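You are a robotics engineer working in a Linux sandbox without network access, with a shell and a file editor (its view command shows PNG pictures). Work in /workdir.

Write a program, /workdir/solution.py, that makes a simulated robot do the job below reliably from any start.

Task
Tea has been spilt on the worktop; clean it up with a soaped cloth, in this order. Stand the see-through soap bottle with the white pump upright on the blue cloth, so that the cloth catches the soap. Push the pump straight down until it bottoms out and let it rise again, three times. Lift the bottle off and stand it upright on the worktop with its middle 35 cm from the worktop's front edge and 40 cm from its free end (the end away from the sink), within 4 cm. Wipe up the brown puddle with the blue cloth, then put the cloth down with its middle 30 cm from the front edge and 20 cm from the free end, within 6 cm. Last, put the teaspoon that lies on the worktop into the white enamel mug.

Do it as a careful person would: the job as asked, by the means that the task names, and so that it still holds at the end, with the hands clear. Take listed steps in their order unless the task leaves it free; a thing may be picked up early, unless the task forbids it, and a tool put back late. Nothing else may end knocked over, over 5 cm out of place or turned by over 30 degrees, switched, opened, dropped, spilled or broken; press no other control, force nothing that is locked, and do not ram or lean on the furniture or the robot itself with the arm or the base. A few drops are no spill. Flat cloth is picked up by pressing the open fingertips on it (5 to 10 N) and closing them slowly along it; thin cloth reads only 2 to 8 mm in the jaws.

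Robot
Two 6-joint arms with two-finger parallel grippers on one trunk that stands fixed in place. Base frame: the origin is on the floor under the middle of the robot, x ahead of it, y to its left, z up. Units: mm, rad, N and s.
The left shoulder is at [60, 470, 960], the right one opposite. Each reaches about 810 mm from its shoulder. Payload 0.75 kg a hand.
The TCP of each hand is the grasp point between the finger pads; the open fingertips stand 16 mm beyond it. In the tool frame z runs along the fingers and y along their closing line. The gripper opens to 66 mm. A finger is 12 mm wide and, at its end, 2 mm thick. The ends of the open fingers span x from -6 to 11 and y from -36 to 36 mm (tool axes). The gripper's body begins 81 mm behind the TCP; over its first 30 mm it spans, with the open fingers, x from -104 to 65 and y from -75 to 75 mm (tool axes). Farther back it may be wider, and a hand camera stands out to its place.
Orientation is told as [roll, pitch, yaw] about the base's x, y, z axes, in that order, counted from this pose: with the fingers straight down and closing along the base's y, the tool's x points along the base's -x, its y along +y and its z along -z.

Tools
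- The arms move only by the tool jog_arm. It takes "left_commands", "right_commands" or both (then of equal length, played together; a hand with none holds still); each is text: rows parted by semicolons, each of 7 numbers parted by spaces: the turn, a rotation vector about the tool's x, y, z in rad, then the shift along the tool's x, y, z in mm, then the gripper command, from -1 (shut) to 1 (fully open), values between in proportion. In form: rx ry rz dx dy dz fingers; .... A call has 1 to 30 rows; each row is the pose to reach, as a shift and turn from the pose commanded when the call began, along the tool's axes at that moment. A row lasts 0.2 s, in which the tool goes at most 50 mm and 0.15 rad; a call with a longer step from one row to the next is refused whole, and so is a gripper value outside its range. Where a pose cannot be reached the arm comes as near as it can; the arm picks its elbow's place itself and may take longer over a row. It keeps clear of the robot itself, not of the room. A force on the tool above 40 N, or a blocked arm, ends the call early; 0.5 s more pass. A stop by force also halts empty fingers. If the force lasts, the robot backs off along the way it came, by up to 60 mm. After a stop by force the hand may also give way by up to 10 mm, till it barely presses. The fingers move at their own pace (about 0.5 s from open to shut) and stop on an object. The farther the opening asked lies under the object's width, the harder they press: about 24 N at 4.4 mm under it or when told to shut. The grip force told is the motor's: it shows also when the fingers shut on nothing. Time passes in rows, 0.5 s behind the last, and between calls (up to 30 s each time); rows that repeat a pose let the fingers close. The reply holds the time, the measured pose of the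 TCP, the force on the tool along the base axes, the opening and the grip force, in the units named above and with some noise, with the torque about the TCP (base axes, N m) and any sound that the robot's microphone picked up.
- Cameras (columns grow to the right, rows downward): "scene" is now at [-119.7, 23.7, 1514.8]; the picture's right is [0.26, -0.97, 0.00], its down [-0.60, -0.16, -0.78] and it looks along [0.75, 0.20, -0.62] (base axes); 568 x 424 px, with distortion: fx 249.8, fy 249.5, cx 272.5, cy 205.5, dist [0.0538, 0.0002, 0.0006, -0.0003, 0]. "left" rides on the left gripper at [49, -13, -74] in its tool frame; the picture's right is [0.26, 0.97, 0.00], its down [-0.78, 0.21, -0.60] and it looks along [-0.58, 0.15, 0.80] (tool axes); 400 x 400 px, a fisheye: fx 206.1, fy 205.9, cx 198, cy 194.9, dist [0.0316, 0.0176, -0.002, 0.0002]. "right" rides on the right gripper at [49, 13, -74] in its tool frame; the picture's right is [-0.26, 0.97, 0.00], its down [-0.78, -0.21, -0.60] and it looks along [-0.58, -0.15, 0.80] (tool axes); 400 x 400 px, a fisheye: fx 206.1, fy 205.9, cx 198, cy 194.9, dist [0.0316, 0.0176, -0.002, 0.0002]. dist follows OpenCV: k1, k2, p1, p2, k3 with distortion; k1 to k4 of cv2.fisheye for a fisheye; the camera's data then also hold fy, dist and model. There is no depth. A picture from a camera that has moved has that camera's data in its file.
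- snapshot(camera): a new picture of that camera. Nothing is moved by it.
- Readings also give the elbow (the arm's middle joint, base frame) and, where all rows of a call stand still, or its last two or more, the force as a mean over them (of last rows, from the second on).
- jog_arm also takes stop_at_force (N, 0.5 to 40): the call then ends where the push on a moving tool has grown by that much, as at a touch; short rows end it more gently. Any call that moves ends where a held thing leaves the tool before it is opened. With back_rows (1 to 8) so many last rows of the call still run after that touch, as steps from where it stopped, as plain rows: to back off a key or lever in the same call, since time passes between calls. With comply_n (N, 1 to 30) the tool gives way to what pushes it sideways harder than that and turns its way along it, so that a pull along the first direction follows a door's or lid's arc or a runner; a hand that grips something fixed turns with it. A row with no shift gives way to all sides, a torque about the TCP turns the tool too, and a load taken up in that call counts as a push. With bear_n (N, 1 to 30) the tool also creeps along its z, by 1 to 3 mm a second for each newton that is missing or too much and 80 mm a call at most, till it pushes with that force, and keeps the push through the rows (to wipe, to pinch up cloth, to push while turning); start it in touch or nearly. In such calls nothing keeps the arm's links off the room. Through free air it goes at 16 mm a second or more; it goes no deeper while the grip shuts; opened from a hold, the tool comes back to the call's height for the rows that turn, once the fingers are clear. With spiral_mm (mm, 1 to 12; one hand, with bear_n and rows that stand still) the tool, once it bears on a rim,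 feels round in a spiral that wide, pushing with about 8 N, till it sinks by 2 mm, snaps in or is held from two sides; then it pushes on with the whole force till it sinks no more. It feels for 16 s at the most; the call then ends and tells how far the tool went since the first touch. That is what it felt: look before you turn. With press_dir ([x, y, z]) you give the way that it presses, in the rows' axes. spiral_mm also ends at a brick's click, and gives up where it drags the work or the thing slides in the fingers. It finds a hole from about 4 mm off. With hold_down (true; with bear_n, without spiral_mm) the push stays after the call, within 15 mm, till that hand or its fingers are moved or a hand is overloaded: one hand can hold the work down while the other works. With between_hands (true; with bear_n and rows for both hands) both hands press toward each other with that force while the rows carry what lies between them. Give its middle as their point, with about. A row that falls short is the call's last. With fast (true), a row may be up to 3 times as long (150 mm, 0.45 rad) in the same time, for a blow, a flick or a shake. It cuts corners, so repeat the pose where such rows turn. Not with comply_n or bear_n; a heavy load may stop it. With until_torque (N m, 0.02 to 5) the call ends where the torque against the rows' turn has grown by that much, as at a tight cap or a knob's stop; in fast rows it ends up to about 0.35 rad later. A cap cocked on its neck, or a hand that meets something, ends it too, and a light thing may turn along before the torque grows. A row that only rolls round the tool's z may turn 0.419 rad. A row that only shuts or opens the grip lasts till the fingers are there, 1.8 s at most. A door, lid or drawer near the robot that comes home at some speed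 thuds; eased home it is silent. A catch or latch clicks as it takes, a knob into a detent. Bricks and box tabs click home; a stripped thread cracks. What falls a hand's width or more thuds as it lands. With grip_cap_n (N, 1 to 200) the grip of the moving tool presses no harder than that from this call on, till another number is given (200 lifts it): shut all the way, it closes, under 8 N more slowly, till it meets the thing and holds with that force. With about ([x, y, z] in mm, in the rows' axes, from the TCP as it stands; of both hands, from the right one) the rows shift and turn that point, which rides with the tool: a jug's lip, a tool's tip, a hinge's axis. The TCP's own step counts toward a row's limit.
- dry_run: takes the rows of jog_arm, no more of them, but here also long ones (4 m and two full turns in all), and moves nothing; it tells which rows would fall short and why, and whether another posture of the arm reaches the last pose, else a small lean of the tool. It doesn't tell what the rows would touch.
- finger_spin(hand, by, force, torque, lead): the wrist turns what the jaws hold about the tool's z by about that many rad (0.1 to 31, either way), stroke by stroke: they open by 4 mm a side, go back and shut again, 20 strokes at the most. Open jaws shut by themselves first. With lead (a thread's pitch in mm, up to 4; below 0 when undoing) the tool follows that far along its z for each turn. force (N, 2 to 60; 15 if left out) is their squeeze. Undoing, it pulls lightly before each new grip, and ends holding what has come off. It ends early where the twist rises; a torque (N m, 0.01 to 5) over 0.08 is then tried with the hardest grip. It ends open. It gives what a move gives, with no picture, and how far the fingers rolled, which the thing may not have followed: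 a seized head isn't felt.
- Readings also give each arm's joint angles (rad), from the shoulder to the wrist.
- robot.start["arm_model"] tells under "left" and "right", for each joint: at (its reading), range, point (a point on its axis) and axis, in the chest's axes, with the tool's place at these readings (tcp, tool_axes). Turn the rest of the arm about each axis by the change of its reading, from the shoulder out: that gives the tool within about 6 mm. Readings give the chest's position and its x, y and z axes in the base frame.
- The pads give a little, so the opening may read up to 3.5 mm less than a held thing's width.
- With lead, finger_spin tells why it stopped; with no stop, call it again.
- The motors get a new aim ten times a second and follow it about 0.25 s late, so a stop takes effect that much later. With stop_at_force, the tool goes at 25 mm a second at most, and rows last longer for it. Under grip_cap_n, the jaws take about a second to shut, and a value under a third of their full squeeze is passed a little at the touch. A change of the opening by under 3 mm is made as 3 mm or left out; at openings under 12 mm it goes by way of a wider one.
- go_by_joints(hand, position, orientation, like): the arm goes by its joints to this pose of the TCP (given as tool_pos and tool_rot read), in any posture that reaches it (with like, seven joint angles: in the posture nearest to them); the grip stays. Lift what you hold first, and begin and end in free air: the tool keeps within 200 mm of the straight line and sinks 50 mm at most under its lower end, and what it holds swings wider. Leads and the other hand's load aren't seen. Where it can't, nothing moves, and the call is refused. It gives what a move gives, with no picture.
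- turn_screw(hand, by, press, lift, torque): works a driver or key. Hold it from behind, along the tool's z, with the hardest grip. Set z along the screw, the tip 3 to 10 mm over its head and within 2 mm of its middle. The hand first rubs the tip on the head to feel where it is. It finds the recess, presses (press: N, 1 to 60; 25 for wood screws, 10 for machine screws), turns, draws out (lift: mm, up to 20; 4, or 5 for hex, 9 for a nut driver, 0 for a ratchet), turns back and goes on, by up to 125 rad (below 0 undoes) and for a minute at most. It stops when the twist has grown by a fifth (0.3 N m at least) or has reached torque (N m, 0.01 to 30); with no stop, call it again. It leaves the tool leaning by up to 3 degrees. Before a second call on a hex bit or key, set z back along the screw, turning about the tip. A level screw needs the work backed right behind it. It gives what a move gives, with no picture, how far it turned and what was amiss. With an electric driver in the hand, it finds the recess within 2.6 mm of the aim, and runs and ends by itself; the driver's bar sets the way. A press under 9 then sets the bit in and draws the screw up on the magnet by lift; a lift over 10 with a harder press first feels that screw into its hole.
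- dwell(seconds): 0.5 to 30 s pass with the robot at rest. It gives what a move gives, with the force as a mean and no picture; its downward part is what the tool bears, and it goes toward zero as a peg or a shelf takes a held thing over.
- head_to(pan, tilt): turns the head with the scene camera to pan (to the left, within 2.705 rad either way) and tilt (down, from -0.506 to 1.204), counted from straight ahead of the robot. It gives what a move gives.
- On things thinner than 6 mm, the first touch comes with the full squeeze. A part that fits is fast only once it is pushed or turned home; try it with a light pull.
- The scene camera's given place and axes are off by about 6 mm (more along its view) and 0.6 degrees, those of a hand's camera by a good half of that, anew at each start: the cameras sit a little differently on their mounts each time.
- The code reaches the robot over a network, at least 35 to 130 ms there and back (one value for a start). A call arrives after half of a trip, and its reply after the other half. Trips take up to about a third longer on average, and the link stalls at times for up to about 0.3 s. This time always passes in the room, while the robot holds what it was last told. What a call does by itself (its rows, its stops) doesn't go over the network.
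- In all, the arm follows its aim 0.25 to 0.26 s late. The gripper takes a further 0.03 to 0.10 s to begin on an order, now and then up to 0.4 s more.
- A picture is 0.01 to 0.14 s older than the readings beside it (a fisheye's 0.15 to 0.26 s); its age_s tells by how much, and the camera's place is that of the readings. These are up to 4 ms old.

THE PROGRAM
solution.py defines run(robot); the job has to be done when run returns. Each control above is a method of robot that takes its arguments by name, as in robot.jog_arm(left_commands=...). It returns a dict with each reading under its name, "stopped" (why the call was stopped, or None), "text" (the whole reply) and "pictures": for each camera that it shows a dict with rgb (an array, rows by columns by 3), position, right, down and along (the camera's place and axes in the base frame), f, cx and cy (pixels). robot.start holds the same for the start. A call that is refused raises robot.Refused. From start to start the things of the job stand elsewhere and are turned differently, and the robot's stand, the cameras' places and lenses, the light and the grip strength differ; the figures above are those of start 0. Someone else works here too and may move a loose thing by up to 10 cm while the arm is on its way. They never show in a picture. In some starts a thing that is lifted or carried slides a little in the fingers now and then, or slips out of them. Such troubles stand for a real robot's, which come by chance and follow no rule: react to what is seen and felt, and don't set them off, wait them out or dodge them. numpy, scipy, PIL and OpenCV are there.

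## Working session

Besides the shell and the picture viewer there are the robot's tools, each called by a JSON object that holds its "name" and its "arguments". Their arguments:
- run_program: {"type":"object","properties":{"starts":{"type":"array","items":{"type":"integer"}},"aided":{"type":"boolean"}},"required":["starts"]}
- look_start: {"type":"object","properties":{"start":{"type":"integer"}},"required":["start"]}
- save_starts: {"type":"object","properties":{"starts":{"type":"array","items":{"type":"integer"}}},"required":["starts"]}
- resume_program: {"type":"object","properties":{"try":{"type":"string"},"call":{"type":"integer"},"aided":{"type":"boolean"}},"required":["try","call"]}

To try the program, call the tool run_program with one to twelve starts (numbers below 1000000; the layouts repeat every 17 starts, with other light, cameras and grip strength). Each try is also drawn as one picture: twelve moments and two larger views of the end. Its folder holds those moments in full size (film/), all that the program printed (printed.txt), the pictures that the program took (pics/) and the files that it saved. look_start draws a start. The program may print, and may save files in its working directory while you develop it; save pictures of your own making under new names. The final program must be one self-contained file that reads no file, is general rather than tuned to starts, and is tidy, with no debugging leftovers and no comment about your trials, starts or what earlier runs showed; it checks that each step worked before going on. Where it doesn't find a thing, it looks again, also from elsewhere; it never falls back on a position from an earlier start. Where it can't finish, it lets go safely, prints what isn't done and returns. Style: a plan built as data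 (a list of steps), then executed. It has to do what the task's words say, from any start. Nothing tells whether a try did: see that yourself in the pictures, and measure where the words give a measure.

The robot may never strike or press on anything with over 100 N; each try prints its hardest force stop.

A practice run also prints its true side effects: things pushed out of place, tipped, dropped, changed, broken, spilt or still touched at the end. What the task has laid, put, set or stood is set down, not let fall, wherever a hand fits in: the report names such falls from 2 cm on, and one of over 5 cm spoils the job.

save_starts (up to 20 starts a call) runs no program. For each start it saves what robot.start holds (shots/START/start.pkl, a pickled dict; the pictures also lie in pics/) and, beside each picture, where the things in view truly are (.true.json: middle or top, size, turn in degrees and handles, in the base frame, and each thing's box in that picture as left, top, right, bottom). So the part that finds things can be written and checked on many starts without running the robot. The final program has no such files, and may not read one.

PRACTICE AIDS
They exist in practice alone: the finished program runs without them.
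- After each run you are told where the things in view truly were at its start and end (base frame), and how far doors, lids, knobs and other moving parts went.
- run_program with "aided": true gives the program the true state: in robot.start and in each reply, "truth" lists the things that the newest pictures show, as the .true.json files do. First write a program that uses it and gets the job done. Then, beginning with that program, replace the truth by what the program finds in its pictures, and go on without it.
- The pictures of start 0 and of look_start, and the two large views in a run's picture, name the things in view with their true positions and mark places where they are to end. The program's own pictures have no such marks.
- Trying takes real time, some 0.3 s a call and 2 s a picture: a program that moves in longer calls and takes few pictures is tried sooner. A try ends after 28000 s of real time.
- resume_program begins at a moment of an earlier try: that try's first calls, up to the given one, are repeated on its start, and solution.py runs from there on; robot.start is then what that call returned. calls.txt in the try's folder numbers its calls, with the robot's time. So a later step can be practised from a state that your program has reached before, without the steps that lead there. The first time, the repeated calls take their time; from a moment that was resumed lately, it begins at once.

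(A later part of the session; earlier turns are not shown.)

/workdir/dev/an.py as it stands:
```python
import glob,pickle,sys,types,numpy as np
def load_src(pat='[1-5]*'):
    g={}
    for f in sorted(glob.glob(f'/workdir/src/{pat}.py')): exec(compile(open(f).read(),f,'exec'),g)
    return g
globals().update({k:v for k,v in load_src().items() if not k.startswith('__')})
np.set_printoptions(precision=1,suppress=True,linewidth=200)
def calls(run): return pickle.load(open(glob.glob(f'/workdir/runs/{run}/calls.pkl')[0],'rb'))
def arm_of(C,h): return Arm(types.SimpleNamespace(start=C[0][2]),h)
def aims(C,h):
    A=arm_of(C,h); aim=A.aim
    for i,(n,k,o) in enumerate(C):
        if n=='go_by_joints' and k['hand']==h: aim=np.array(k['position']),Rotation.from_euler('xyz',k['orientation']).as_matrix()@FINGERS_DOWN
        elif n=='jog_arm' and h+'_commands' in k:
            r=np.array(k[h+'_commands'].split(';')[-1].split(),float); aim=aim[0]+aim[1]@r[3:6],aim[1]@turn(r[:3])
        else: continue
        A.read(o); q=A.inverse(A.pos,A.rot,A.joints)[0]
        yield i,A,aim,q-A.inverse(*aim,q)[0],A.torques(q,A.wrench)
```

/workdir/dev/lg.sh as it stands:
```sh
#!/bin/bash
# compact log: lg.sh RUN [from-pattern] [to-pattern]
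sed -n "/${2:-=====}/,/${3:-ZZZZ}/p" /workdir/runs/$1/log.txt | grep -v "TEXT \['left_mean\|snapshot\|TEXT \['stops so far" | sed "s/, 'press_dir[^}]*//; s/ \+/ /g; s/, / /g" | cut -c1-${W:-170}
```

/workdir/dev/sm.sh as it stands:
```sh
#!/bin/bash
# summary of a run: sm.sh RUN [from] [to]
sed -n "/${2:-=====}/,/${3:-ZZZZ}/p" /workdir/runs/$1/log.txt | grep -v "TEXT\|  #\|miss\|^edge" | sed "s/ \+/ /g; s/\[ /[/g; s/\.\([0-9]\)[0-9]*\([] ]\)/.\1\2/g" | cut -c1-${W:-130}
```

```bash
cd /workdir && grep -H "left the tool" runs/*/log.txt | grep "  #" | sed "s/ \+/ /g; s/(.*//" | cut -c1-170; echo; grep -H "Could not" runs/01[0-8]*/log.txt | sed "s/ \+/ /g; s/runs.//; s/.log.txt//" | cut -c1-150 | sort | uniq -c
```

```text
runs/011_start0/log.txt: #125 t219.2 L jog16 [426.7, 236.3, 930.2] F [-1.0, 2.1, -1.8] w 11.2 {'bear_n': 7, 'press_dir': [0.5696716540704799, 0.0017935240296410896, 0.821
runs/013_start11/log.txt: #139 t253.4 L jog14 [449.0, 230.8, 935.7] F [1.4, -0.2, 1.0] w 11.1 {'bear_n': 7, 'press_dir': [0.6493180352536412, 0.005694969548242304, 0.7604
runs/014_start4/log.txt: #29 t47.0 R jog10 [342.5, -63.4, 991.4] F [5.7, 10.6, 3.9] w 0.0 stopped in row 5 
runs/014_start7/log.txt: #29 t51.4 R jog10 [314.0, -32.4, 1031.9] F [-9.0, -17.4, -10.2] w 0.0 stopped in row 9 
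runs/015_start6/log.txt: #208 t352.1 R jog10 [366.9, -206.3, 990.1] F [1.2, 0.8, 0.7] w 0.0 stopped in row 5 
runs/016_start14/log.txt: #110 t221.7 R jog11 [441.1, -167.4, 981.2] F [9.5, 9.3, 5.6] w 0.0 stopped in row 5 
runs/016_start5/log.txt: #127 t225.0 R jog10 [359.3, -184.7, 994.9] F [1.0, -0.6, 1.8] w 0.0 stopped in row 5 
runs/016_start6/log.txt: #59 t103.5 R jog3 [351.2, -207.4, 929.8] F [1.4, 0.1, -0.3] w 0.0 {'grip_cap_n': 200} stopped in row 2 
runs/016_start6/log.txt: #77 t137.0 R jog7 [373.7, -162.7, 1040.5] F [8.7, 8.5, 6.9] w 0.0 stopped in row 3 
runs/017_start14/log.txt: #56 t93.7 R jog11 [416.1, -104.1, 1041.9] F [6.4, 5.4, 4.4] w 0.0 stopped in row 7 
runs/017_start5/log.txt: #189 t320.5 R jog10 [362.3, -213.7, 1031.9] F [2.2, 0.5, 1.6] w 0.0 stopped in row 10 
runs/017_start6/log.txt: #18 t25.5 R jog10 [350.1, -168.6, 1029.0] F [-0.7, -3.0, -2.8] w 0.0 stopped in row 8 
runs/018_start0/log.txt: #152 t290.8 R jog30 [435.1, -179.7, 1045.8] F [-2.0, -1.4, -1.2] w 0.0 stopped in row 12 
runs/018_start7/log.txt: #184 t345.7 R jog10 [361.1, -181.3, 995.4] F [-1.1, -1.8, -1.3] w 0.0 stopped in row 6 

      2 011_start0:Could not stand the bottle on the cloth: the fingers did not get round the collar
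      1 011_start0:Could not wipe up the puddle: the left arm stopped in row 11 (left hand): the held thing left the tool; the commanded pose is now the measu
      4 012_start0:Could not put the spoon into the mug: the right arm cannot reach there
      1 012_start0:Could not put the spoon into the mug: the spoon is not in view
      2 012_start2:Could not put the spoon into the mug: stopped in row 1 (right hand): the force on the tool passed its limit at 40 N (the readings are from 
      2 012_start2:Could not put the spoon into the mug: the right arm cannot reach there
      1 012_start2:Could not put the spoon into the mug: the spoon is not in view
      1 012_start4:Could not stand the bottle at its place: stopped in row 4 (left hand): the force on the tool passed its limit at 40 N (the readings are fro
      3 012_start4:Could not stand the bottle at its place: the left arm cannot reach there
      1 012_start4:Could not stand the bottle at its place: the left arm did not get where it was sent
      1 013_start13:Could not stand the bottle at its place: stopped in row 4 (left hand): the force on the tool passed its limit at 40 N (the readings are fr
      2 013_start7:Could not put the spoon into the mug: the fingers did not close on the spoon's handle
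      3 014_start13:Could not put the spoon into the mug: the fingers did not close on the spoon's handle
      3 014_start13:Could not put the spoon into the mug: the spoon is not in view
      1 014_start16:Could not put the spoon into the mug: the spoon is not in view
      6 014_start1:Could not put the spoon into the mug: the spoon is not in view
      1 014_start4:Could not put the spoon into the mug: stopped in row 5 (right hand): the held thing left the tool; the commanded pose is now the measured o
      1 014_start4:Could not put the spoon into the mug: the spoon is not where it was expected
      1 014_start7:Could not put the spoon into the mug: stopped in row 9 (right hand): the held thing left the tool; the commanded pose is now the measured o
      4 014_start7:Could not put the spoon into the mug: the spoon is not in view
      1 014_start7:Could not put the spoon into the mug: the spoon is not where it was expected
      1 014_start8:Could not put the spoon into the mug: the mug is not in view
      5 014_start8:Could not put the spoon into the mug: the spoon is not in view
      1 018_start0:Could not put the spoon into the mug: stopped in row 12 (right hand): the held thing left the tool; the commanded pose is now the measured 
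      5 018_start0:Could not put the spoon into the mug: the spoon is not in view
      1 018_start1:Could not put the spoon into the mug: the spoon is not where it was expected
      1 018_start4:Could not put the spoon into the mug: the fingers did not close on the spoon's handle
      1 018_start4:Could not put the spoon into the mug: the spoon is not where it was expected
      1 018_start7:Could not put the spoon into the mug: stopped in row 6 (right hand): the held thing left the tool; the commanded pose is now the measured o
      1 018_start7:Could not stand the bottle on the cloth: stopped in row 4 (left hand): the force on the tool passed its limit at 40 N (the readings are fro
```

```bash
cd /workdir && W=200 dev/lg.sh 018_start7 "===== stand the bottle on" "===== push" | grep -v "miss" | head -70
```

```text
===== stand the bottle on the cloth
bottle score 0.3 [ 436.11 64.52 1114. ]
on cloth -88 -83 nozzle 178
bottle score 0.3 [ 436.11 66.52 1114. ]
 #8 t8.5 L jog26 [415.5 221.9 1103.0] F [-0.1 3.1 4.7] w 66.0 
camera [-0.88 -0.41 0.29] 0.64
bottle fit [ 444.37 64.79 1063.8 ] [ 0. 5. 184.] 0.4
 in hand [ -7.69 -6.6 164.28]
 #10 t11.2 L jog6 [434.6 147.6 1079.8] F [-11.7 7.4 -1.0] w 66.0 
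bottle fit [ 446.79 67.26 1066.33] [ 0. 4. 190.] 0.4
 in hand [ 1.91 -1.81 82.2 ]
 #12 t13.6 L jog5 [441.5 101.9 1072.4] F [-9.6 6.1 0.3] w 66.0 
bottle fit [ 447.6 68.32 1067.82] [ 0. 4. 180.] 0.42
 in hand [-0.01 -1.47 34.27]
 #14 t16.0 L jog5 [445.4 67.7 1063.1] F [-12.0 8.5 0.2] w 66.0 
bottle fit [ 448.41 67.47 1067.91] [ 1. 4. 179.] 0.44
 in hand [ 2.03 -2.59 -0.46]
scene error [12.3 0.95 -0. ]
 #16 t18.4 L jog3 [446.1 67.2 1063.3] F [-7.9 4.9 1.0] w 28.2 
 #17 t20.1 L jog5 [444.7 67.9 1099.5] F [1.4 -0.4 -13.3] w 24.2 
bottle fit [ 434.02 69.74 1076.69] [ -5. 15. 200.] 0.29
 grip [-26.53 8.92 2.04] clear 9 w 24.2
 #19 t25.6 L jog7 [457.2 64.2 1126.8] F [1.4 1.0 -11.6] w 24.2 
bottle fit [ 450.51 68.64 1103.46] [ 1. 5. -160.] 0.28
 grip [-25.99 8.92 1.22] clear 36 w 24.2
 #21 t31.7 L jog9 [466.3 143.5 1125.5] F [17.3 -7.2 -2.9] w 24.2 
bottle fit [ 459.3 145.98 1101.38] [ -0. 5. -149.] 0.25
 grip [-26.53 8.87 2.03] clear 33 w 24.2
 #23 t37.7 L jog9 [475.3 220.6 1126.2] F [16.2 -6.0 -3.7] w 24.2 
bottle fit [ 467.6 222.57 1102.72] [ -2. 5. -137.] 0.26
 grip [-26.24 8.57 1. ] clear 35 w 24.2
 #25 t43.6 L jog9 [486.8 299.3 1126.7] F [15.9 -2.4 -4.0] w 24.2 
bottle fit [ 478.56 298.96 1102.82] [ -3. 6. -126.] 0.27
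 grip [-26.56 9.02 1.36] clear 35 w 24.2
 #27 t48.8 L jog4 [486.1 300.5 1108.9] F [0.5 1.3 2.5] w 24.2 
bottle fit [ 478. 300.31 1085.04] [ -4. 4. -125.] 0.27
 grip [-26.53 8.93 1.12] clear 17 w 24.2
 #29 t53.5 L jog3 [486.0 300.7 1106.2] F [1.5 2.4 1.6] w 24.2 
 #30 t54.5 L jog2 [486.2 300.7 1104.0] F [0.4 2.1 3.2] w 24.2 
 #31 t55.5 L jog2 [486.5 300.7 1100.8] F [1.1 1.6 2.3] w 24.2 
 #32 t56.5 L jog2 [486.2 300.4 1097.1] F [1.1 1.6 1.8] w 24.2 
 #33 t57.5 L jog2 [485.6 300.6 1095.1] F [0.7 1.9 2.4] w 24.2 
 #34 t58.5 L jog2 [485.4 300.8 1093.9] F [0.3 1.0 -0.6] w 24.2 
 #35 t59.5 L jog2 [485.4 300.8 1093.9] F [5.1 -1.5 7.5] w 24.2 
 #36 t61.0 L jog3 [485.3 300.7 1094.2] F [3.5 -0.6 5.3] w 48.2 
bottle fit [ 466.96 294.61 1072.38] [ -3. 6. -128.] 0.28
 grip [-24.08 19.93 -2.76] clear 4 w 48.2
 #38 t66.4 L jog6 [464.2 293.7 1092.0] F [8.5 1.8 15.2] w 47.5 
bottle fit [ 448.03 289.27 1071.87] [ -1. -0. -127.] 0.31
 #40 t69.0 L jog6 [448.7 288.8 1091.5] F [13.0 -1.3 32.4] w 47.3 
bottle fit [ 433.88 286.24 1073.22] [ -2. -5. -124.] 0.3
 #42 t71.2 L jog6 [439.6 285.8 1089.9] F [-3.1 0.9 -3.1] w 48.0 stopped in row 4 (left hand): the force on the tool passed its limit at 40 N (the readings are from after the stop); the commanded pose 
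Could not stand the bottle on the cloth: stopped in row 4 (left hand): the force on the tool passed its limit at 40 N (the readings are from after the stop); the commanded pose is now the measured one
 #43 t72.6 L jog3 [440.0 286.9 1089.4] F [-6.0 0.2 -3.2] w 66.0 
 #44 t74.4 L jog6 [378.1 351.3 1108.3] F [12.1 -1.9 1.4] w 66.0 
 #45 t81.1 L jog30 [299.7 468.4 1157.0] F [-8.1 1.6 -10.2] w 66.0 
bottle score 0.44 [ 444.11 298.52 1114. ]
on cloth 114 90 nozzle 241
===== push the pump three times
```

```bash
cd /workdir && W=200 dev/lg.sh 013_start13 "===== stand the bottle at" "Could not" | grep -v "miss" | head -40; echo; W=200 dev/lg.sh 018_start8 "===== put the spoon" | grep -v "score\|miss" | sed -n '12,40p'; grep -n "limit" runs/018_start8/log.txt | cut -c1-200
```

```text
===== stand the bottle at its place
bottle score 0.31 [ 479.44 286.99 1114. ]
BOTTLE off [-148.1 197.5]
bottle score 0.3 [ 479.44 286.99 1114. ]
 #69 t121.4 L jog30 [373.9 406.3 1102.6] F [11.4 5.6 2.9] w 65.8 
bottle fit [ 460.88 253.88 1065.71] [ -2. 2. 216.] 0.37
 in hand [ -2.52 37.03 175.46]
 #71 t124.1 L jog7 [406.4 317.6 1080.8] F [-12.2 3.5 -2.4] w 65.8 
bottle fit [ 463.24 255.03 1068.68] [ -3. 1. 214.] 0.36
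 in hand [ 3.14 -1.94 85.15]
 #73 t126.4 L jog5 [440.0 280.7 1072.5] F [-12.2 5.8 -2.4] w 65.8 
bottle fit [ 464.88 254.89 1070.86] [ -2. 2. 210.] 0.38
 in hand [ 2.41 -1.48 35.44]
 #75 t128.7 L jog5 [463.9 255.4 1068.2] F [-12.0 7.1 -1.8] w 65.8 
bottle fit [ 466.22 255.27 1071.19] [ -2. 1. 209.] 0.38
 in hand [ 0.33 -1.52 0.96]
scene error [-13.22 -31.72 0. ]
 #77 t131.3 L jog3 [464.9 255.3 1068.8] F [-10.1 4.8 0.7] w 28.3 
 #78 t132.9 L jog5 [465.7 254.3 1102.3] F [1.6 1.0 -15.3] w 28.3 
bottle fit [ 465.77 255.16 1104.84] [ 3. -0. -139.] 0.38
 grip [-0.61 -0.51 -1.11] clear 34 w 28.3
 #80 t137.9 L jog4 [466.6 255.1 1107.6] F [1.0 -2.5 2.5] w 28.3 
bottle fit [ 466.63 256.44 1110.07] [ -2. 1. -141.] 0.38
 grip [-0.64 -0.64 -1.38] clear 39 w 28.3
 #82 t143.7 L jog9 [513.8 187.9 1101.6] F [-15.5 8.2 -6.7] w 28.3 
bottle fit [ 514.24 189.33 1104.14] [ -2. 1. -146.] 0.4
 grip [-0.51 -0.93 -1.28] clear 33 w 28.3
 #84 t149.6 L jog9 [566.3 122.5 1102.8] F [-18.8 10.3 -6.8] w 28.3 
bottle fit [ 566.51 122.2 1104.75] [ -4. 3. -154.] 0.38
 grip [-1.03 0.21 0.07] clear 34 w 28.3
 #86 t155.6 L jog9 [612.0 58.3 1103.7] F [-23.7 12.3 -6.3] w 28.3 
bottle fit [ 612.25 59.45 1105.76] [ -1. 2. -152.] 0.41
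 grip [-1.02 -0.53 -1.2 ] clear 35 w 28.3
 #88 t160.3 L jog4 [614.7 56.0 1086.8] F [4.5 -1.4 1.9] w 28.3 
bottle fit [ 614.66 55.51 1089. ] [ -4. 3. -159.] 0.41
 grip [-0.81 0.5 0.08] clear 18 w 28.3
 #90 t165.1 L jog3 [614.7 55.8 1084.3] F [2.9 -0.6 2.1] w 28.3 
 #91 t166.1 L jog2 [614.2 55.2 1081.3] F [2.8 -0.2 1.5] w 28.3 
 #92 t167.1 L jog2 [614.4 54.9 1077.7] F [5.1 -1.0 2.0] w 28.3 
 #93 t168.0 L jog2 [614.6 54.8 1074.0] F [3.1 -0.9 1.9] w 28.3 

 #148 t277.5 R jog30 [453.0 -203.8 1089.3] F [-4.8 -3.3 -0.9] w 5.3 
 #149 t280.5 R jog12 [468.7 -185.9 1109.9] F [-9.8 -6.5 -2.9] w 5.3 
handle 1.15 ref 0.75
choice 20 [56 56] 55 tip [-79.82 0. 35.24] w 5.3
 #151 t285.9 R jog13 [609.7 -104.2 1099.8] F [-24.2 -11.0 -10.3] w 5.3 
handle 1.14 ref 0.75
 #154 t289.0 R jog11 [604.3 -110.5 1011.2] F [3.3 2.0 6.2] w 5.3 
 #155 t289.9 R jog2 [604.4 -111.0 1008.3] F [2.2 1.1 6.5] w 5.3 
 #156 t290.9 R jog2 [604.2 -110.9 1005.5] F [3.0 1.5 5.9] w 5.3 
 #157 t291.8 R jog2 [604.3 -110.9 1002.1] F [-0.2 0.0 5.5] w 5.3 
 #158 t293.2 R jog3 [604.6 -111.4 1000.6] F [-3.2 -1.8 3.3] w 30.2 
 #159 t294.9 R jog6 [577.1 -147.8 1055.3] F [19.5 8.8 0.1] w 66.1 
 #160 t296.9 R jog7 [482.7 -186.0 1104.1] F [17.3 6.9 4.1] w 66.1 
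MUG line 0.85
 #162 t301.2 R jog6 [447.4 -234.1 1173.4] F [1.3 3.4 -8.6] w 66.1 
 #163 t307.0 R jog26 [302.7 -470.5 1158.9] F [12.1 0.9 7.9] w 66.1 
===== see that the bottle is still at its place
BOTTLE off [-7.95 -5.75]
===== see that the cloth is still at its place
CLOTH off [ 5.66 -8.75]
All done.
126:  #52 t85.1 L jog6 [476.1, 204.4, 1127.4] F [0.6, -0.6, 5.9] w 0.0 {'bear_n': 21, 'press_dir': [0.4185904049602409, -0.004123696072021697, 0.9081657712146649]} stopped in row 6 (left hand): the fo
127:     TEXT ['left_mean force: [14.27, -8.69, 33.66]', 'right_mean force: [0.1, -0.15, -0.39]', 'stops so far: 1, the hardest at 40 N', 'stopped in row 6 (left hand): the force on the tool passed it
```

```bash
cd /workdir && dev/sm.sh 018_start8 "===== put the spoon" ; cat dev/tr.py; python dev/tr.py 018_start8 128 165 "enamel mug" | uniq -f2 | head -30; dev/sm.sh 018_start7 "===== stand the bottle at" "===== wipe"
```

```text
===== put the spoon into the mug
mug score 0.7 [585.1 -112.2 990. ]
bottle score 0.3 [609.1 7.7 1114. ]
spoon score 0.6 [377.1 -254.2 917. ] 77
leans [0.3 -0. ] 118
camera [-0.3 2.6 -0.0] 0.76
spoon score 0.8 [396.1 -243.2 917. ] 78
spoon score 0.7 [399.1 -247.2 917. ] 77
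handle 1.1 ref 0.75
rim score 1.1 [600.1 -114.2 1014. ]
choice 20 [56, 56] 55 tip [-79.8 0. 35.2] w 5.3
handle 1.1 ref 0.75
mug score 0.5 [585.1 -112.2 990. ]
rim score 1.0 [586.1 -107.2 1014. ]
MUG line 0.85
===== see that the bottle is still at its place
bottle score 0.3 [609.1 7.7 1114. ]
BOTTLE off [-7.9 -5.7]
===== see that the cloth is still at its place
CLOTH off [5.6 -8.7]
All done.
from an import *
C=calls(sys.argv[1]); a,b=int(sys.argv[2]),int(sys.argv[3]); names=sys.argv[4:]
for i in range(a,min(b+1,len(C))):
    n,k,o=C[i]; s=f'{i} {n[:4]} '
    for h in('left','right'):
        if h+'_commands' in k or k.get('hand')==h: s+=f"{o[h+'_tool_pos']} w{o[h+'_width']} g{o[h+'_grip_force']} "
    for t in o.get('truth',[]):
        if any(t['name'].endswith(x) for x in names): s+=' | '+str({k:v for k,v in t.items() if k in('centre','yaw','tilt','foot_top_z','now','lies_open')}).replace("'",'')
    print(s)
128 jog_ [634.6, 225.9, 955.5] w4.2 g33.5  | {centre: [595.0, -111.0, 950.0], yaw: 162.0, tilt: 0, foot_top_z: [910.0, 990.0]}
129 jog_ [635.9, 225.6, 942.7] w4.2 g33.3  | {centre: [595.0, -111.0, 950.0], yaw: 162.0, tilt: 0, foot_top_z: [910.0, 990.0]}
130 jog_ [635.7, 225.1, 942.4] w65.8 g0.1  | {centre: [595.0, -111.0, 950.0], yaw: 162.0, tilt: 0, foot_top_z: [910.0, 990.0]}
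131 jog_ [573.9, 254.4, 1039.0] w65.8 g0.2  | {centre: [595.0, -111.0, 950.0], yaw: 162.0, tilt: 0, foot_top_z: [910.0, 990.0]}
132 jog_ [302.5, 471.1, 1157.4] w65.8 g0.2  | {centre: [595.0, -111.0, 950.0], yaw: 162.0, tilt: 0, foot_top_z: [910.0, 990.0]}
133 snap  | {centre: [595.0, -111.0, 950.0], yaw: 162.0, tilt: 0, foot_top_z: [910.0, 990.0]}
137 jog_ [371.9, -270.8, 1045.8] w66.1 g0.1  | {centre: [595.0, -111.0, 950.0], yaw: 162.0, tilt: 0, foot_top_z: [910.0, 990.0]}
138 snap  | {centre: [595.0, -111.0, 950.0], yaw: 162.0, tilt: 0, foot_top_z: [910.0, 990.0]}
139 jog_ [394.2, -262.6, 961.2] w66.1 g0.0  | {centre: [595.0, -111.0, 950.0], yaw: 162.0, tilt: 0, foot_top_z: [910.0, 990.0]}
140 snap  | {centre: [595.0, -111.0, 950.0], yaw: 162.0, tilt: 0, foot_top_z: [910.0, 990.0]}
141 jog_ [394.5, -264.2, 938.9] w26.0 g0.1  | {centre: [595.0, -111.0, 950.0], yaw: 162.0, tilt: 0, foot_top_z: [910.0, 990.0]}
142 jog_ [395.1, -264.8, 935.8] w26.0 g0.1  | {centre: [595.0, -111.0, 950.0], yaw: 162.0, tilt: 0, foot_top_z: [910.0, 990.0]}
143 jog_ [395.4, -265.0, 933.4] w26.0 g0.0  | {centre: [595.0, -111.0, 950.0], yaw: 162.0, tilt: 0, foot_top_z: [910.0, 990.0]}
144 jog_ [395.0, -265.3, 932.4] w26.3 g1.4  | {centre: [595.0, -111.0, 950.0], yaw: 162.0, tilt: 0, foot_top_z: [910.0, 990.0]}
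145 jog_ [394.8, -265.5, 932.5] w5.3 g33.0  | {centre: [595.0, -111.0, 950.0], yaw: 162.0, tilt: 0, foot_top_z: [910.0, 990.0]}
146 snap  | {centre: [595.0, -111.0, 950.0], yaw: 162.0, tilt: 0, foot_top_z: [910.0, 990.0]}
147 jog_ [395.4, -266.5, 1038.7] w5.3 g32.6  | {centre: [595.0, -111.0, 950.0], yaw: 162.0, tilt: 0, foot_top_z: [910.0, 990.0]}
148 jog_ [453.0, -203.8, 1089.3] w5.3 g33.0  | {centre: [595.0, -111.0, 950.0], yaw: 162.0, tilt: 0, foot_top_z: [910.0, 990.0]}
149 jog_ [468.7, -185.9, 1109.9] w5.3 g32.8  | {centre: [595.0, -111.0, 950.0], yaw: 162.0, tilt: 0, foot_top_z: [910.0, 990.0]}
150 snap  | {centre: [595.0, -111.0, 950.0], yaw: 162.0, tilt: 0, foot_top_z: [910.0, 990.0]}
151 jog_ [609.7, -104.2, 1099.8] w5.3 g33.3  | {centre: [595.0, -111.0, 950.0], yaw: 162.0, tilt: 0, foot_top_z: [910.0, 990.0]}
152 snap  | {centre: [595.0, -111.0, 950.0], yaw: 162.0, tilt: 0, foot_top_z: [910.0, 990.0]}
154 jog_ [604.3, -110.5, 1011.2] w5.3 g33.3  | {centre: [595.0, -111.0, 950.0], yaw: 162.0, tilt: 0, foot_top_z: [910.0, 990.0]}
155 jog_ [604.4, -111.0, 1008.3] w5.3 g32.6  | {centre: [595.0, -111.0, 950.0], yaw: 162.0, tilt: 0, foot_top_z: [910.0, 990.0]}
156 jog_ [604.2, -110.9, 1005.5] w5.3 g33.1  | {centre: [595.0, -111.0, 950.0], yaw: 162.0, tilt: 0, foot_top_z: [910.0, 990.0]}
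157 jog_ [604.3, -110.9, 1002.1] w5.3 g33.1  | {centre: [595.0, -111.0, 950.0], yaw: 162.0, tilt: 0, foot_top_z: [910.0, 990.0]}
158 jog_ [604.6, -111.4, 1000.6] w30.2 g0.2  | {centre: [589.0, -109.0, 951.0], yaw: 160.0, tilt: 2, foot_top_z: [908.0, 993.0]}
159 jog_ [577.1, -147.8, 1055.3] w66.1 g0.1  | {centre: [580.0, -105.0, 950.0], yaw: 166.0, tilt: 0, foot_top_z: [910.0, 990.0]}
160 jog_ [482.7, -186.0, 1104.1] w66.1 g0.1  | {centre: [580.0, -105.0, 950.0], yaw: 166.0, tilt: 0, foot_top_z: [910.0, 990.0]}
161 snap  | {centre: [580.0, -105.0, 950.0], yaw: 166.0, tilt: 0, foot_top_z: [910.0, 990.0]}
===== stand the bottle at its place
bottle score 0.4 [448.1 298.5 1114. ]
BOTTLE off [-172.1 191.5]
bottle score 0.4 [448.1 298.5 1114. ]
bottle fit [459.0 294.8 1066.5] [-3. 2. 242.] 0.39
 in hand [-1.4 -8.7 171.3]
bottle fit [459.8 296.4 1069.8] [-6. 0. 236.] 0.38
 in hand [3.3 -1.8 82.3]
bottle fit [459.5 297.7 1071.7] [-7. 0. 235.] 0.35
 in hand [1.7 -2.5 33.5]
bottle fit [460.5 297.2 1072.4] [-6. 0. 236.] 0.33
 in hand [-1.4 -0.3 1.6 ]
scene error [12.4 -1.2 0. ]
bottle fit [460.8 300.0 1105.9] [-2. 3. -117.] 0.35
 grip [-1.7 -0.3 -1.1] clear 33 w 27.7
bottle fit [459.1 296.8 1110.0] [-6. -0. -116.] 0.34
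 grip [-1.5 -0.0 -0.8 ] clear 38 w 27.7
bottle fit [517.4 232.8 1109.3] [-6. 0. -119.] 0.36
 grip [-1.3 -0.0 -0.8] clear 37 w 27.7
bottle fit [575.7 170.5 1105.9] [-6. 1. -122.] 0.4
 grip [-1.7 -0.0 -0.9] clear 33 w 27.7
bottle fit [632.1 105.5 1107.8] [-6. 1. -131.] 0.41
 grip [-1.9 0.0 -1.2] clear 35 w 27.7
bottle fit [633.5 104.7 1088.6] [-7. 1. -129.] 0.41
 grip [-1.7 -0.1 -1.4] clear 16 w 27.7
bottle fit [639.1 92.0 1069.3] [-2. 3. -133.] 0.41
 grip [-4.2 2.5 13.9 ] clear -3 w 47.7
bottle fit [639.5 93.0 1069.3] [-2. 3. -132.] 0.37
bottle score 0.5 [622.1 92.5 1114. ]
BOTTLE off [1.9 -14.5]
===== wipe up the puddle
```

```bash
cd /workdir && cat dev/t28.py; cat dev/mont.py | head -30
```

```text
from ov import *
import io,contextlib
ims=[]
for a in sys.argv[1:]:
  run,idx=a.split(':'); idx=[int(i) for i in idx.split(',')]
  with contextlib.redirect_stdout(io.StringIO()): L=[(i,A.width,P) for i,A,P,C in looks(run,'right')]
  print(run,[i for i,_,_ in L])
  for k in idx:
    i,w,P=L[k]
    im=P.rgb.copy(); cv2.putText(im,f'{run} {i} w{w}',(3,14),0,.5,(255,255,0),1,cv2.LINE_AA); ims.append(im)
sheet(ims,5)
import sys
from PIL import Image, ImageDraw
# usage: mont.py out cols scale[:crop] files...
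out,cols,sc=sys.argv[1],int(sys.argv[2]),sys.argv[3]
crop=None
if ':' in sc: sc,c=sc.split(':'); crop=tuple(map(int,c.split(',')))
sc=float(sc); ims=[]
for f in sys.argv[4:]:
    im=Image.open(f).convert('RGB')
    if crop: im=im.crop(crop)
    im=im.resize((int(im.width*sc),int(im.height*sc)),Image.BICUBIC)
    ImageDraw.Draw(im).text((3,3),f.split('/')[-1],fill=(255,255,0)); ims.append(im)
w=max(i.width for i in ims); h=max(i.height for i in ims)
W=Image.new('RGB',(w*cols,h*-(-len(ims)//cols)))
for j,im in enumerate(ims): W.paste(im,((j%cols)*w,(j//cols)*h))
W.save(out)
```

```bash
cd /workdir && python dev/tr.py 013_start13 64 110 "bottle" | cut -c1-150 | grep -v snap| head -40; grep -h "scene error" runs/01[138]*/log.txt | sed 's/scene error//' | tr -d '\n' | sed 's/ -\?0\. *\]/]/g; s/ \+/ /g'
```

```text
64 jog_ [462.5, 268.5, 1164.2] w65.8 g0.0  | {centre: [468.0, 264.0, 995.0], yaw: 120.0, tilt: 0, foot_top_z: [914.0, 1076.0]}
65 jog_ [388.8, 305.3, 1249.3] w65.8 g0.1  | {centre: [468.0, 264.0, 995.0], yaw: 120.0, tilt: 0, foot_top_z: [914.0, 1076.0]}
66 jog_ [301.0, 468.7, 1157.8] w65.8 g0.1  | {centre: [468.0, 264.0, 995.0], yaw: 120.0, tilt: 0, foot_top_z: [914.0, 1076.0]}
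69 jog_ [373.9, 406.3, 1102.6] w65.8 g0.0  | {centre: [468.0, 264.0, 995.0], yaw: 120.0, tilt: 0, foot_top_z: [914.0, 1076.0]}
71 jog_ [406.4, 317.6, 1080.8] w65.8 g0.0  | {centre: [468.0, 264.0, 995.0], yaw: 120.0, tilt: 0, foot_top_z: [914.0, 1076.0]}
73 jog_ [440.0, 280.7, 1072.5] w65.8 g0.0  | {centre: [468.0, 264.0, 995.0], yaw: 120.0, tilt: 0, foot_top_z: [914.0, 1076.0]}
75 jog_ [463.9, 255.4, 1068.2] w65.8 g0.1  | {centre: [468.0, 264.0, 995.0], yaw: 120.0, tilt: 0, foot_top_z: [914.0, 1076.0]}
77 jog_ [464.9, 255.3, 1068.8] w28.3 g26.3  | {centre: [468.0, 264.0, 995.0], yaw: 120.0, tilt: 1, foot_top_z: [913.0, 1076.0]}
78 jog_ [465.7, 254.3, 1102.3] w28.3 g26.6  | {centre: [469.0, 263.0, 1029.0], yaw: 120.0, tilt: 1, foot_top_z: [947.0, 1110.0]}
80 jog_ [466.6, 255.1, 1107.6] w28.3 g26.2  | {centre: [469.0, 258.0, 1034.0], yaw: 120.0, tilt: 4, foot_top_z: [950.0, 1119.0]}
82 jog_ [513.8, 187.9, 1101.6] w28.3 g25.8  | {centre: [516.0, 191.0, 1028.0], yaw: 116.0, tilt: 4, foot_top_z: [944.0, 1113.0]}
84 jog_ [566.3, 122.5, 1102.8] w28.3 g25.3  | {centre: [568.0, 125.0, 1030.0], yaw: 112.0, tilt: 5, foot_top_z: [945.0, 1115.0]}
86 jog_ [612.0, 58.3, 1103.7] w28.3 g25.4  | {centre: [613.0, 60.0, 1032.0], yaw: 108.0, tilt: 5, foot_top_z: [947.0, 1117.0]}
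88 jog_ [614.7, 56.0, 1086.8] w28.3 g25.7  | {centre: [617.0, 58.0, 1015.0], yaw: 108.0, tilt: 5, foot_top_z: [930.0, 1100.0]}
90 jog_ [614.7, 55.8, 1084.3] w28.3 g26.3  | {centre: [617.0, 57.0, 1013.0], yaw: 108.0, tilt: 5, foot_top_z: [928.0, 1098.0]}
91 jog_ [614.2, 55.2, 1081.3] w28.3 g25.9  | {centre: [616.0, 57.0, 1009.0], yaw: 108.0, tilt: 5, foot_top_z: [924.0, 1094.0]}
92 jog_ [614.4, 54.9, 1077.7] w28.3 g26.3  | {centre: [617.0, 57.0, 1006.0], yaw: 108.0, tilt: 5, foot_top_z: [921.0, 1091.0]}
93 jog_ [614.6, 54.8, 1074.0] w28.3 g26.2  | {centre: [617.0, 57.0, 1002.0], yaw: 108.0, tilt: 5, foot_top_z: [917.0, 1087.0]}
94 jog_ [615.0, 54.7, 1071.0] w28.3 g25.3  | {centre: [617.0, 57.0, 999.0], yaw: 108.0, tilt: 5, foot_top_z: [914.0, 1084.0]}
95 jog_ [614.5, 55.1, 1068.5] w28.3 g25.7  | {centre: [617.0, 57.0, 996.0], yaw: 108.0, tilt: 5, foot_top_z: [911.0, 1081.0]}
96 jog_ [615.0, 55.0, 1066.2] w28.3 g25.9  | {centre: [617.0, 57.0, 994.0], yaw: 108.0, tilt: 5, foot_top_z: [909.0, 1079.0]}
97 jog_ [614.7, 55.1, 1065.5] w28.3 g25.6  | {centre: [617.0, 57.0, 993.0], yaw: 108.0, tilt: 5, foot_top_z: [908.0, 1078.0]}
98 jog_ [614.1, 54.2, 1064.9] w48.4 g0.3  | {centre: [615.0, 51.0, 991.0], yaw: 107.0, tilt: 0, foot_top_z: [910.0, 1072.0]}
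100 jog_ [610.3, 43.7, 1058.4] w48.2 g0.1  | {centre: [615.0, 51.0, 991.0], yaw: 107.0, tilt: 0, foot_top_z: [910.0, 1072.0]}
102 jog_ [610.4, 43.3, 1056.1] w66.0 g0.1  | {centre: [615.0, 51.0, 991.0], yaw: 107.0, tilt: 0, foot_top_z: [910.0, 1072.0]}
103 jog_ [568.9, 123.3, 1073.0] w66.0 g0.1  | {centre: [615.0, 51.0, 991.0], yaw: 107.0, tilt: 0, foot_top_z: [910.0, 1072.0]}
104 jog_ [304.7, 468.7, 1156.3] w66.0 g0.1  | {centre: [615.0, 51.0, 991.0], yaw: 107.0, tilt: 0, foot_top_z: [910.0, 1072.0]}
107 jog_ [547.0, 204.9, 1099.7] w66.0 g0.0  | {centre: [615.0, 51.0, 991.0], yaw: 107.0, tilt: 0, foot_top_z: [910.0, 1072.0]}
109 jog_ [565.2, 117.1, 1079.6] w66.0 g0.2  | {centre: [615.0, 51.0, 991.0], yaw: 107.0, tilt: 0, foot_top_z: [910.0, 1072.0]}
 [-7.93 -5.55] [ -4.22 -12.63 ] [-2.08 -0.41] [-4.83 3.19] [ 5.66 0.87] [-14.83 -16.36 ] [-13.22 -31.72 ] [-13.77 -23.6 ] [ 4.61 -11.64 ] [ 3.78 -18.13 ] [-12.05 13.71 ] [-24.49 8.85 ] [-0.99 4.47 ] [-4.9 2.42 ] [-3.4 -7.52] [ -7.25 -19.92 ] [12.28 0.97] [14.14 1.95 ] [-7.63 -8.72] [ -6.82 -13.41 ] [-3.92 -9.49] [-13.39 -14.95 ] [-2.21 -0.43] [-5.4 1.55] [-14.46 -16.63 ] [-13.54 -31.36 ] [ 7.04 -2.14 ] [ 4.09 -0.01 ] [-1.32 3.9 ] [-6.04 1.98 ] [12.3 0.95] [12.41 -1.27 ] [26.28 2.73 ] [19.25 11.14 ]
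```

```bash
cd /workdir && ls runs/018_start7/pics | head -40 | tr '\n' ' '; cat dev/ov.py | head -50
```

```text
000_left.json 000_left.png 000_right.json 000_right.png 000_scene.json 000_scene.png 002_scene.json 002_scene.png 003_scene.json 003_scene.png 004_scene.json 004_scene.png 005_scene.json 005_scene.png 006_scene.json 006_scene.png 007_scene.json 007_scene.png 010_left.json 010_left.png 012_left.json 012_left.png 015_left.json 015_left.png 017_left.json 017_left.png 021_left.json 021_left.png 024_left.json 024_left.png 027_left.json 027_left.png 030_left.json 030_left.png 033_left.json 033_left.png 036_left.json 036_left.png 047_left.json 047_left.png from an import *
from PIL import Image
def overlay(P,outline,pose,k=4,r=70,c=None,txt=''):
    pts=np.concatenate([p[0] for p in outline(pose_axes(pose).T@(P.eye-pose[:3]))]); uv=P.pixels(placed(pose,pts))
    im=cv2.resize(P.rgb,None,fx=k,fy=k,interpolation=cv2.INTER_CUBIC)
    for u in (uv+.5)*k-.5: cv2.circle(im,tuple(np.round(u*16).astype(int)),20,(255,0,0),-1,cv2.LINE_AA,4)
    c=P.pixels(pose[:3]) if c is None else c
    im=cv2.getRectSubPix(im,(2*r*k,2*r*k),tuple(map(float,c*k))); cv2.putText(im,txt,(3,14),0,.5,(255,255,0),1,cv2.LINE_AA); return im
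def sheet(ims,cols,fn='/workdir/dev/z.png'):
    h=max(i.shape[0] for i in ims); w=max(i.shape[1] for i in ims)
    W=np.zeros((h*-(-len(ims)//cols),w*cols,3),np.uint8)
    for j,i in enumerate(ims): W[(j//cols)*h:(j//cols)*h+i.shape[0],(j%cols)*w:(j%cols)*w+i.shape[1]]=i
    Image.fromarray(W).save(fn)
def looks(run,hand):
    C=calls(run); A=arm_of(C,hand)
    for i,(n,k,o) in enumerate(C):
        if hand+'_tool_pos' in o: A.read(o)
        if n=='snapshot' and k['camera']==hand:
            A.robot.snapshot=lambda camera:o
            yield i,A,A.look(),C
def tr(C,i,name):
    for n,k,o in C[:i+1][::-1]:
        for t in o.get('truth',[]):
            if t['name']==name: return t
```

```bash
cd /workdir && W=200 dev/lg.sh 013_start13 "===== stand the bottle at" "Could not" | grep -v "miss" | sed -n '46,80p'; python dev/tr.py 013_start13 109 125 "bottle" | cut -c1-150 | grep -v snap| head -40; python dev/tr.py 018_start7 14 45 "bottle" "soap pump"| cut -c1-230 | grep -v snap | sed -n '1,5p;13,30p'
```

```text
bottle fit [ 610.89 43.68 1065.98] [ 0. 2. -163.] 0.48
 grip [-1.65 7.93 7.57] clear -5 w 48.4
 #100 t179.3 L jog4 [610.3 43.7 1058.4] F [-20.1 12.6 -0.3] w 48.2 
bottle fit [ 611.13 43.22 1065.94] [ 1. 1. -163.] 0.41
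 #102 t182.3 L jog3 [610.4 43.3 1056.1] F [-4.3 2.1 -1.5] w 66.0 
 #103 t184.1 L jog6 [568.9 123.3 1073.0] F [17.7 -8.6 -1.4] w 66.0 
 #104 t190.7 L jog30 [304.7 468.7 1156.3] F [11.9 -2.0 9.7] w 66.0 
bottle score 0.34 [ 625.44 66.99 1114. ]
BOTTLE off [ -2.1 -22.5]
bottle score 0.33 [ 625.44 66.99 1114. ]
 #107 t197.4 L jog28 [547.0 204.9 1099.7] F [1.0 2.4 4.0] w 66.0 
bottle fit [ 605.04 45.2 1063.82] [ -1. 2. 198.] 0.44
 in hand [ -2.71 28.16 171.37]
 #109 t200.2 L jog7 [565.2 117.1 1079.6] F [-15.8 8.7 -2.0] w 66.0 
bottle fit [ 607.86 44.42 1065.32] [ -0. 1. 200.] 0.38
 in hand [ 0.22 -1.74 85.39]
 #111 t202.5 L jog5 [590.1 76.6 1067.9] F [-13.7 9.2 -1.4] w 66.0 
bottle fit [ 610.19 42.97 1064.87] [ 1. 2. 202.] 0.42
 in hand [ 2.51 -0.88 38.89]
 #113 t205.0 L jog6 [608.3 43.0 1061.7] F [-19.5 12.5 -0.8] w 66.0 
bottle fit [ 611.67 43.39 1064.87] [ 1. 1. 201.] 0.41
 in hand [ 0.44 -3.08 0.54]
scene error [-13.77 -23.6 -0. ]
 #115 t207.1 L jog3 [608.8 42.6 1061.9] F [-19.7 12.7 0.2] w 28.3 
 #116 t208.8 L jog6 [608.9 41.0 1098.6] F [-1.9 -0.7 -13.8] w 28.3 
bottle fit [ 609.13 42.31 1103.15] [ 5. -1. -153.] 0.38
 grip [ 1.21 -0.77 -2.05] clear 38 w 28.3
 #118 t213.6 L jog4 [612.4 44.1 1100.8] F [2.9 -2.8 1.8] w 28.3 
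bottle fit [ 612.68 43.7 1104.81] [ -3. 3. -160.] 0.42
 grip [ 1.02 0.27 -0.26] clear 40 w 28.3
 #120 t218.4 L jog4 [617.6 65.8 1075.4] F [-10.1 6.4 -4.0] w 28.3 stopped in row 4 (left hand): the force on the tool passed its limit at 40 N (the readings are from after the stop); the commanded pos
 #121 t219.6 L jog3 [618.4 65.8 1077.3] F [5.8 -1.8 -3.3] w 28.2 
 #122 t220.6 L jog2 [618.2 65.8 1076.0] F [14.9 -6.8 -0.6] w 28.2 
 #123 t221.6 L jog2 [618.4 65.8 1076.8] F [7.7 -2.2 -1.5] w 28.2 
 #124 t223.8 L jog3 [617.4 65.5 1074.2] F [1.0 -0.4 0.5] w 48.4 
109 jog_ [565.2, 117.1, 1079.6] w66.0 g0.2  | {centre: [615.0, 51.0, 991.0], yaw: 107.0, tilt: 0, foot_top_z: [910.0, 1072.0]}
111 jog_ [590.1, 76.6, 1067.9] w66.0 g0.0  | {centre: [615.0, 51.0, 991.0], yaw: 107.0, tilt: 0, foot_top_z: [910.0, 1072.0]}
113 jog_ [608.3, 43.0, 1061.7] w66.0 g0.0  | {centre: [615.0, 51.0, 991.0], yaw: 107.0, tilt: 0, foot_top_z: [910.0, 1072.0]}
115 jog_ [608.8, 42.6, 1061.9] w28.3 g25.8  | {centre: [614.0, 50.0, 991.0], yaw: 107.0, tilt: 1, foot_top_z: [910.0, 1073.0]}
116 jog_ [608.9, 41.0, 1098.6] w28.3 g25.8  | {centre: [614.0, 49.0, 1029.0], yaw: 107.0, tilt: 1, foot_top_z: [947.0, 1111.0]}
118 jog_ [612.4, 44.1, 1100.8] w28.3 g25.6  | {centre: [615.0, 47.0, 1031.0], yaw: 107.0, tilt: 4, foot_top_z: [947.0, 1115.0]}
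120 jog_ [617.6, 65.8, 1075.4] w28.3 g25.7  | {centre: [618.0, 70.0, 1005.0], yaw: 107.0, tilt: 3, foot_top_z: [922.0, 1089.0]}
121 jog_ [618.4, 65.8, 1077.3] w28.2 g26.2  | {centre: [620.0, 70.0, 1007.0], yaw: 107.0, tilt: 3, foot_top_z: [923.0, 1090.0]}
122 jog_ [618.2, 65.8, 1076.0] w28.2 g25.9  | {centre: [620.0, 70.0, 1006.0], yaw: 107.0, tilt: 3, foot_top_z: [923.0, 1090.0]}
123 jog_ [618.4, 65.8, 1076.8] w28.2 g26.1  | {centre: [620.0, 70.0, 1007.0], yaw: 107.0, tilt: 3, foot_top_z: [923.0, 1090.0]}
124 jog_ [617.4, 65.5, 1074.2] w48.4 g0.3  | {centre: [615.0, 65.0, 991.0], yaw: 106.0, tilt: 0, foot_top_z: [910.0, 1072.0]}
14 jog_ [445.4, 67.7, 1063.1] w66.0 g0.0  | {centre: [450.0, 70.0, 991.0], yaw: 90.0, tilt: 0, foot_top_z: [910.0, 1072.0]} | {centre: [441.0, 70.0, 1104.0], now: -0.0}
16 jog_ [446.1, 67.2, 1063.3] w28.2 g32.2  | {centre: [449.0, 70.0, 991.0], yaw: 90.0, tilt: 1, foot_top_z: [910.0, 1073.0]} | {centre: [438.0, 70.0, 1104.0], now: -0.0}
17 jog_ [444.7, 67.9, 1099.5] w24.2 g32.2  | {centre: [412.0, 77.0, 1006.0], yaw: 102.0, tilt: 17, foot_top_z: [916.0, 1095.0]} | {centre: [436.0, 76.0, 1117.0], now: -0.0}
19 jog_ [457.2, 64.2, 1126.8] w24.2 g31.7  | {centre: [442.0, 81.0, 1030.0], yaw: 103.0, tilt: 8, foot_top_z: [943.0, 1117.0]} | {centre: [446.0, 70.0, 1143.0], now: -0.0}
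21 jog_ [466.3, 143.5, 1125.5] w24.2 g32.3  | {centre: [449.0, 158.0, 1029.0], yaw: 115.0, tilt: 8, foot_top_z: [942.0, 1116.0]} | {centre: [454.0, 148.0, 1141.0], now: -0.0}
33 jog_ [485.6, 300.6, 1095.1] w24.2 g31.8  | {centre: [465.0, 306.0, 997.0], yaw: 139.0, tilt: 7, foot_top_z: [911.0, 1084.0]} | {centre: [473.0, 302.0, 1110.0], now: -0.0}
34 jog_ [485.4, 300.8, 1093.9] w24.2 g32.3  | {centre: [465.0, 306.0, 996.0], yaw: 139.0, tilt: 7, foot_top_z: [910.0, 1083.0]} | {centre: [473.0, 302.0, 1109.0], now: 0.0}
35 jog_ [485.4, 300.8, 1093.9] w24.2 g32.3  | {centre: [465.0, 306.0, 996.0], yaw: 139.0, tilt: 7, foot_top_z: [910.0, 1083.0]} | {centre: [473.0, 302.0, 1109.0], now: 0.1}
36 jog_ [485.3, 300.7, 1094.2] w48.2 g0.0  | {centre: [461.0, 302.0, 995.0], yaw: 142.0, tilt: 4, foot_top_z: [911.0, 1080.0]} | {centre: [464.0, 294.0, 1108.0], now: -0.0}
38 jog_ [464.2, 293.7, 1092.0] w47.5 g0.0  | {centre: [452.0, 300.0, 995.0], yaw: 144.0, tilt: 4, foot_top_z: [911.0, 1078.0]} | {centre: [442.0, 287.0, 1107.0], now: -0.0}
40 jog_ [448.7, 288.8, 1091.5] w47.3 g0.1  | {centre: [444.0, 299.0, 996.0], yaw: 147.0, tilt: 8, foot_top_z: [909.0, 1083.0]} | {centre: [425.0, 283.0, 1106.0], now: 0.1}
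42 jog_ [439.6, 285.8, 1089.9] w48.0 g0.0  | {centre: [441.0, 298.0, 997.0], yaw: 146.0, tilt: 11, foot_top_z: [908.0, 1086.0]} | {centre: [417.0, 280.0, 1106.0], now: -0.0}
43 jog_ [440.0, 286.9, 1089.4] w66.0 g0.1  | {centre: [455.0, 305.0, 995.0], yaw: 147.0, tilt: 1, foot_top_z: [913.0, 1076.0]} | {centre: [449.0, 296.0, 1108.0], now: -0.0}
44 jog_ [378.1, 351.3, 1108.3] w66.0 g0.1  | {centre: [456.0, 305.0, 995.0], yaw: 147.0, tilt: 0, foot_top_z: [914.0, 1076.0]} | {centre: [451.0, 298.0, 1108.0], now: -0.0}
45 jog_ [299.7, 468.4, 1157.0] w66.0 g0.0  | {centre: [456.0, 305.0, 995.0], yaw: 147.0, tilt: 0, foot_top_z: [914.0, 1076.0]} | {centre: [451.0, 298.0, 1108.0], now: -0.0}
```

```bash
cd /workdir && ls runs/018_start7/pics | grep left.png | sed -n 5,16p | tr '\n' ' '; cd runs/018_start7/pics; python ../../../dev/mont.py /workdir/dev/z.png 3 1.0 $(ls *left.png | sed -n '5,7p;11,14p')
```

```text
017_left.png 021_left.png 024_left.png 027_left.png 030_left.png 033_left.png 036_left.png 047_left.png 050_left.png 052_left.png 065_left.png 068_left.png 
```

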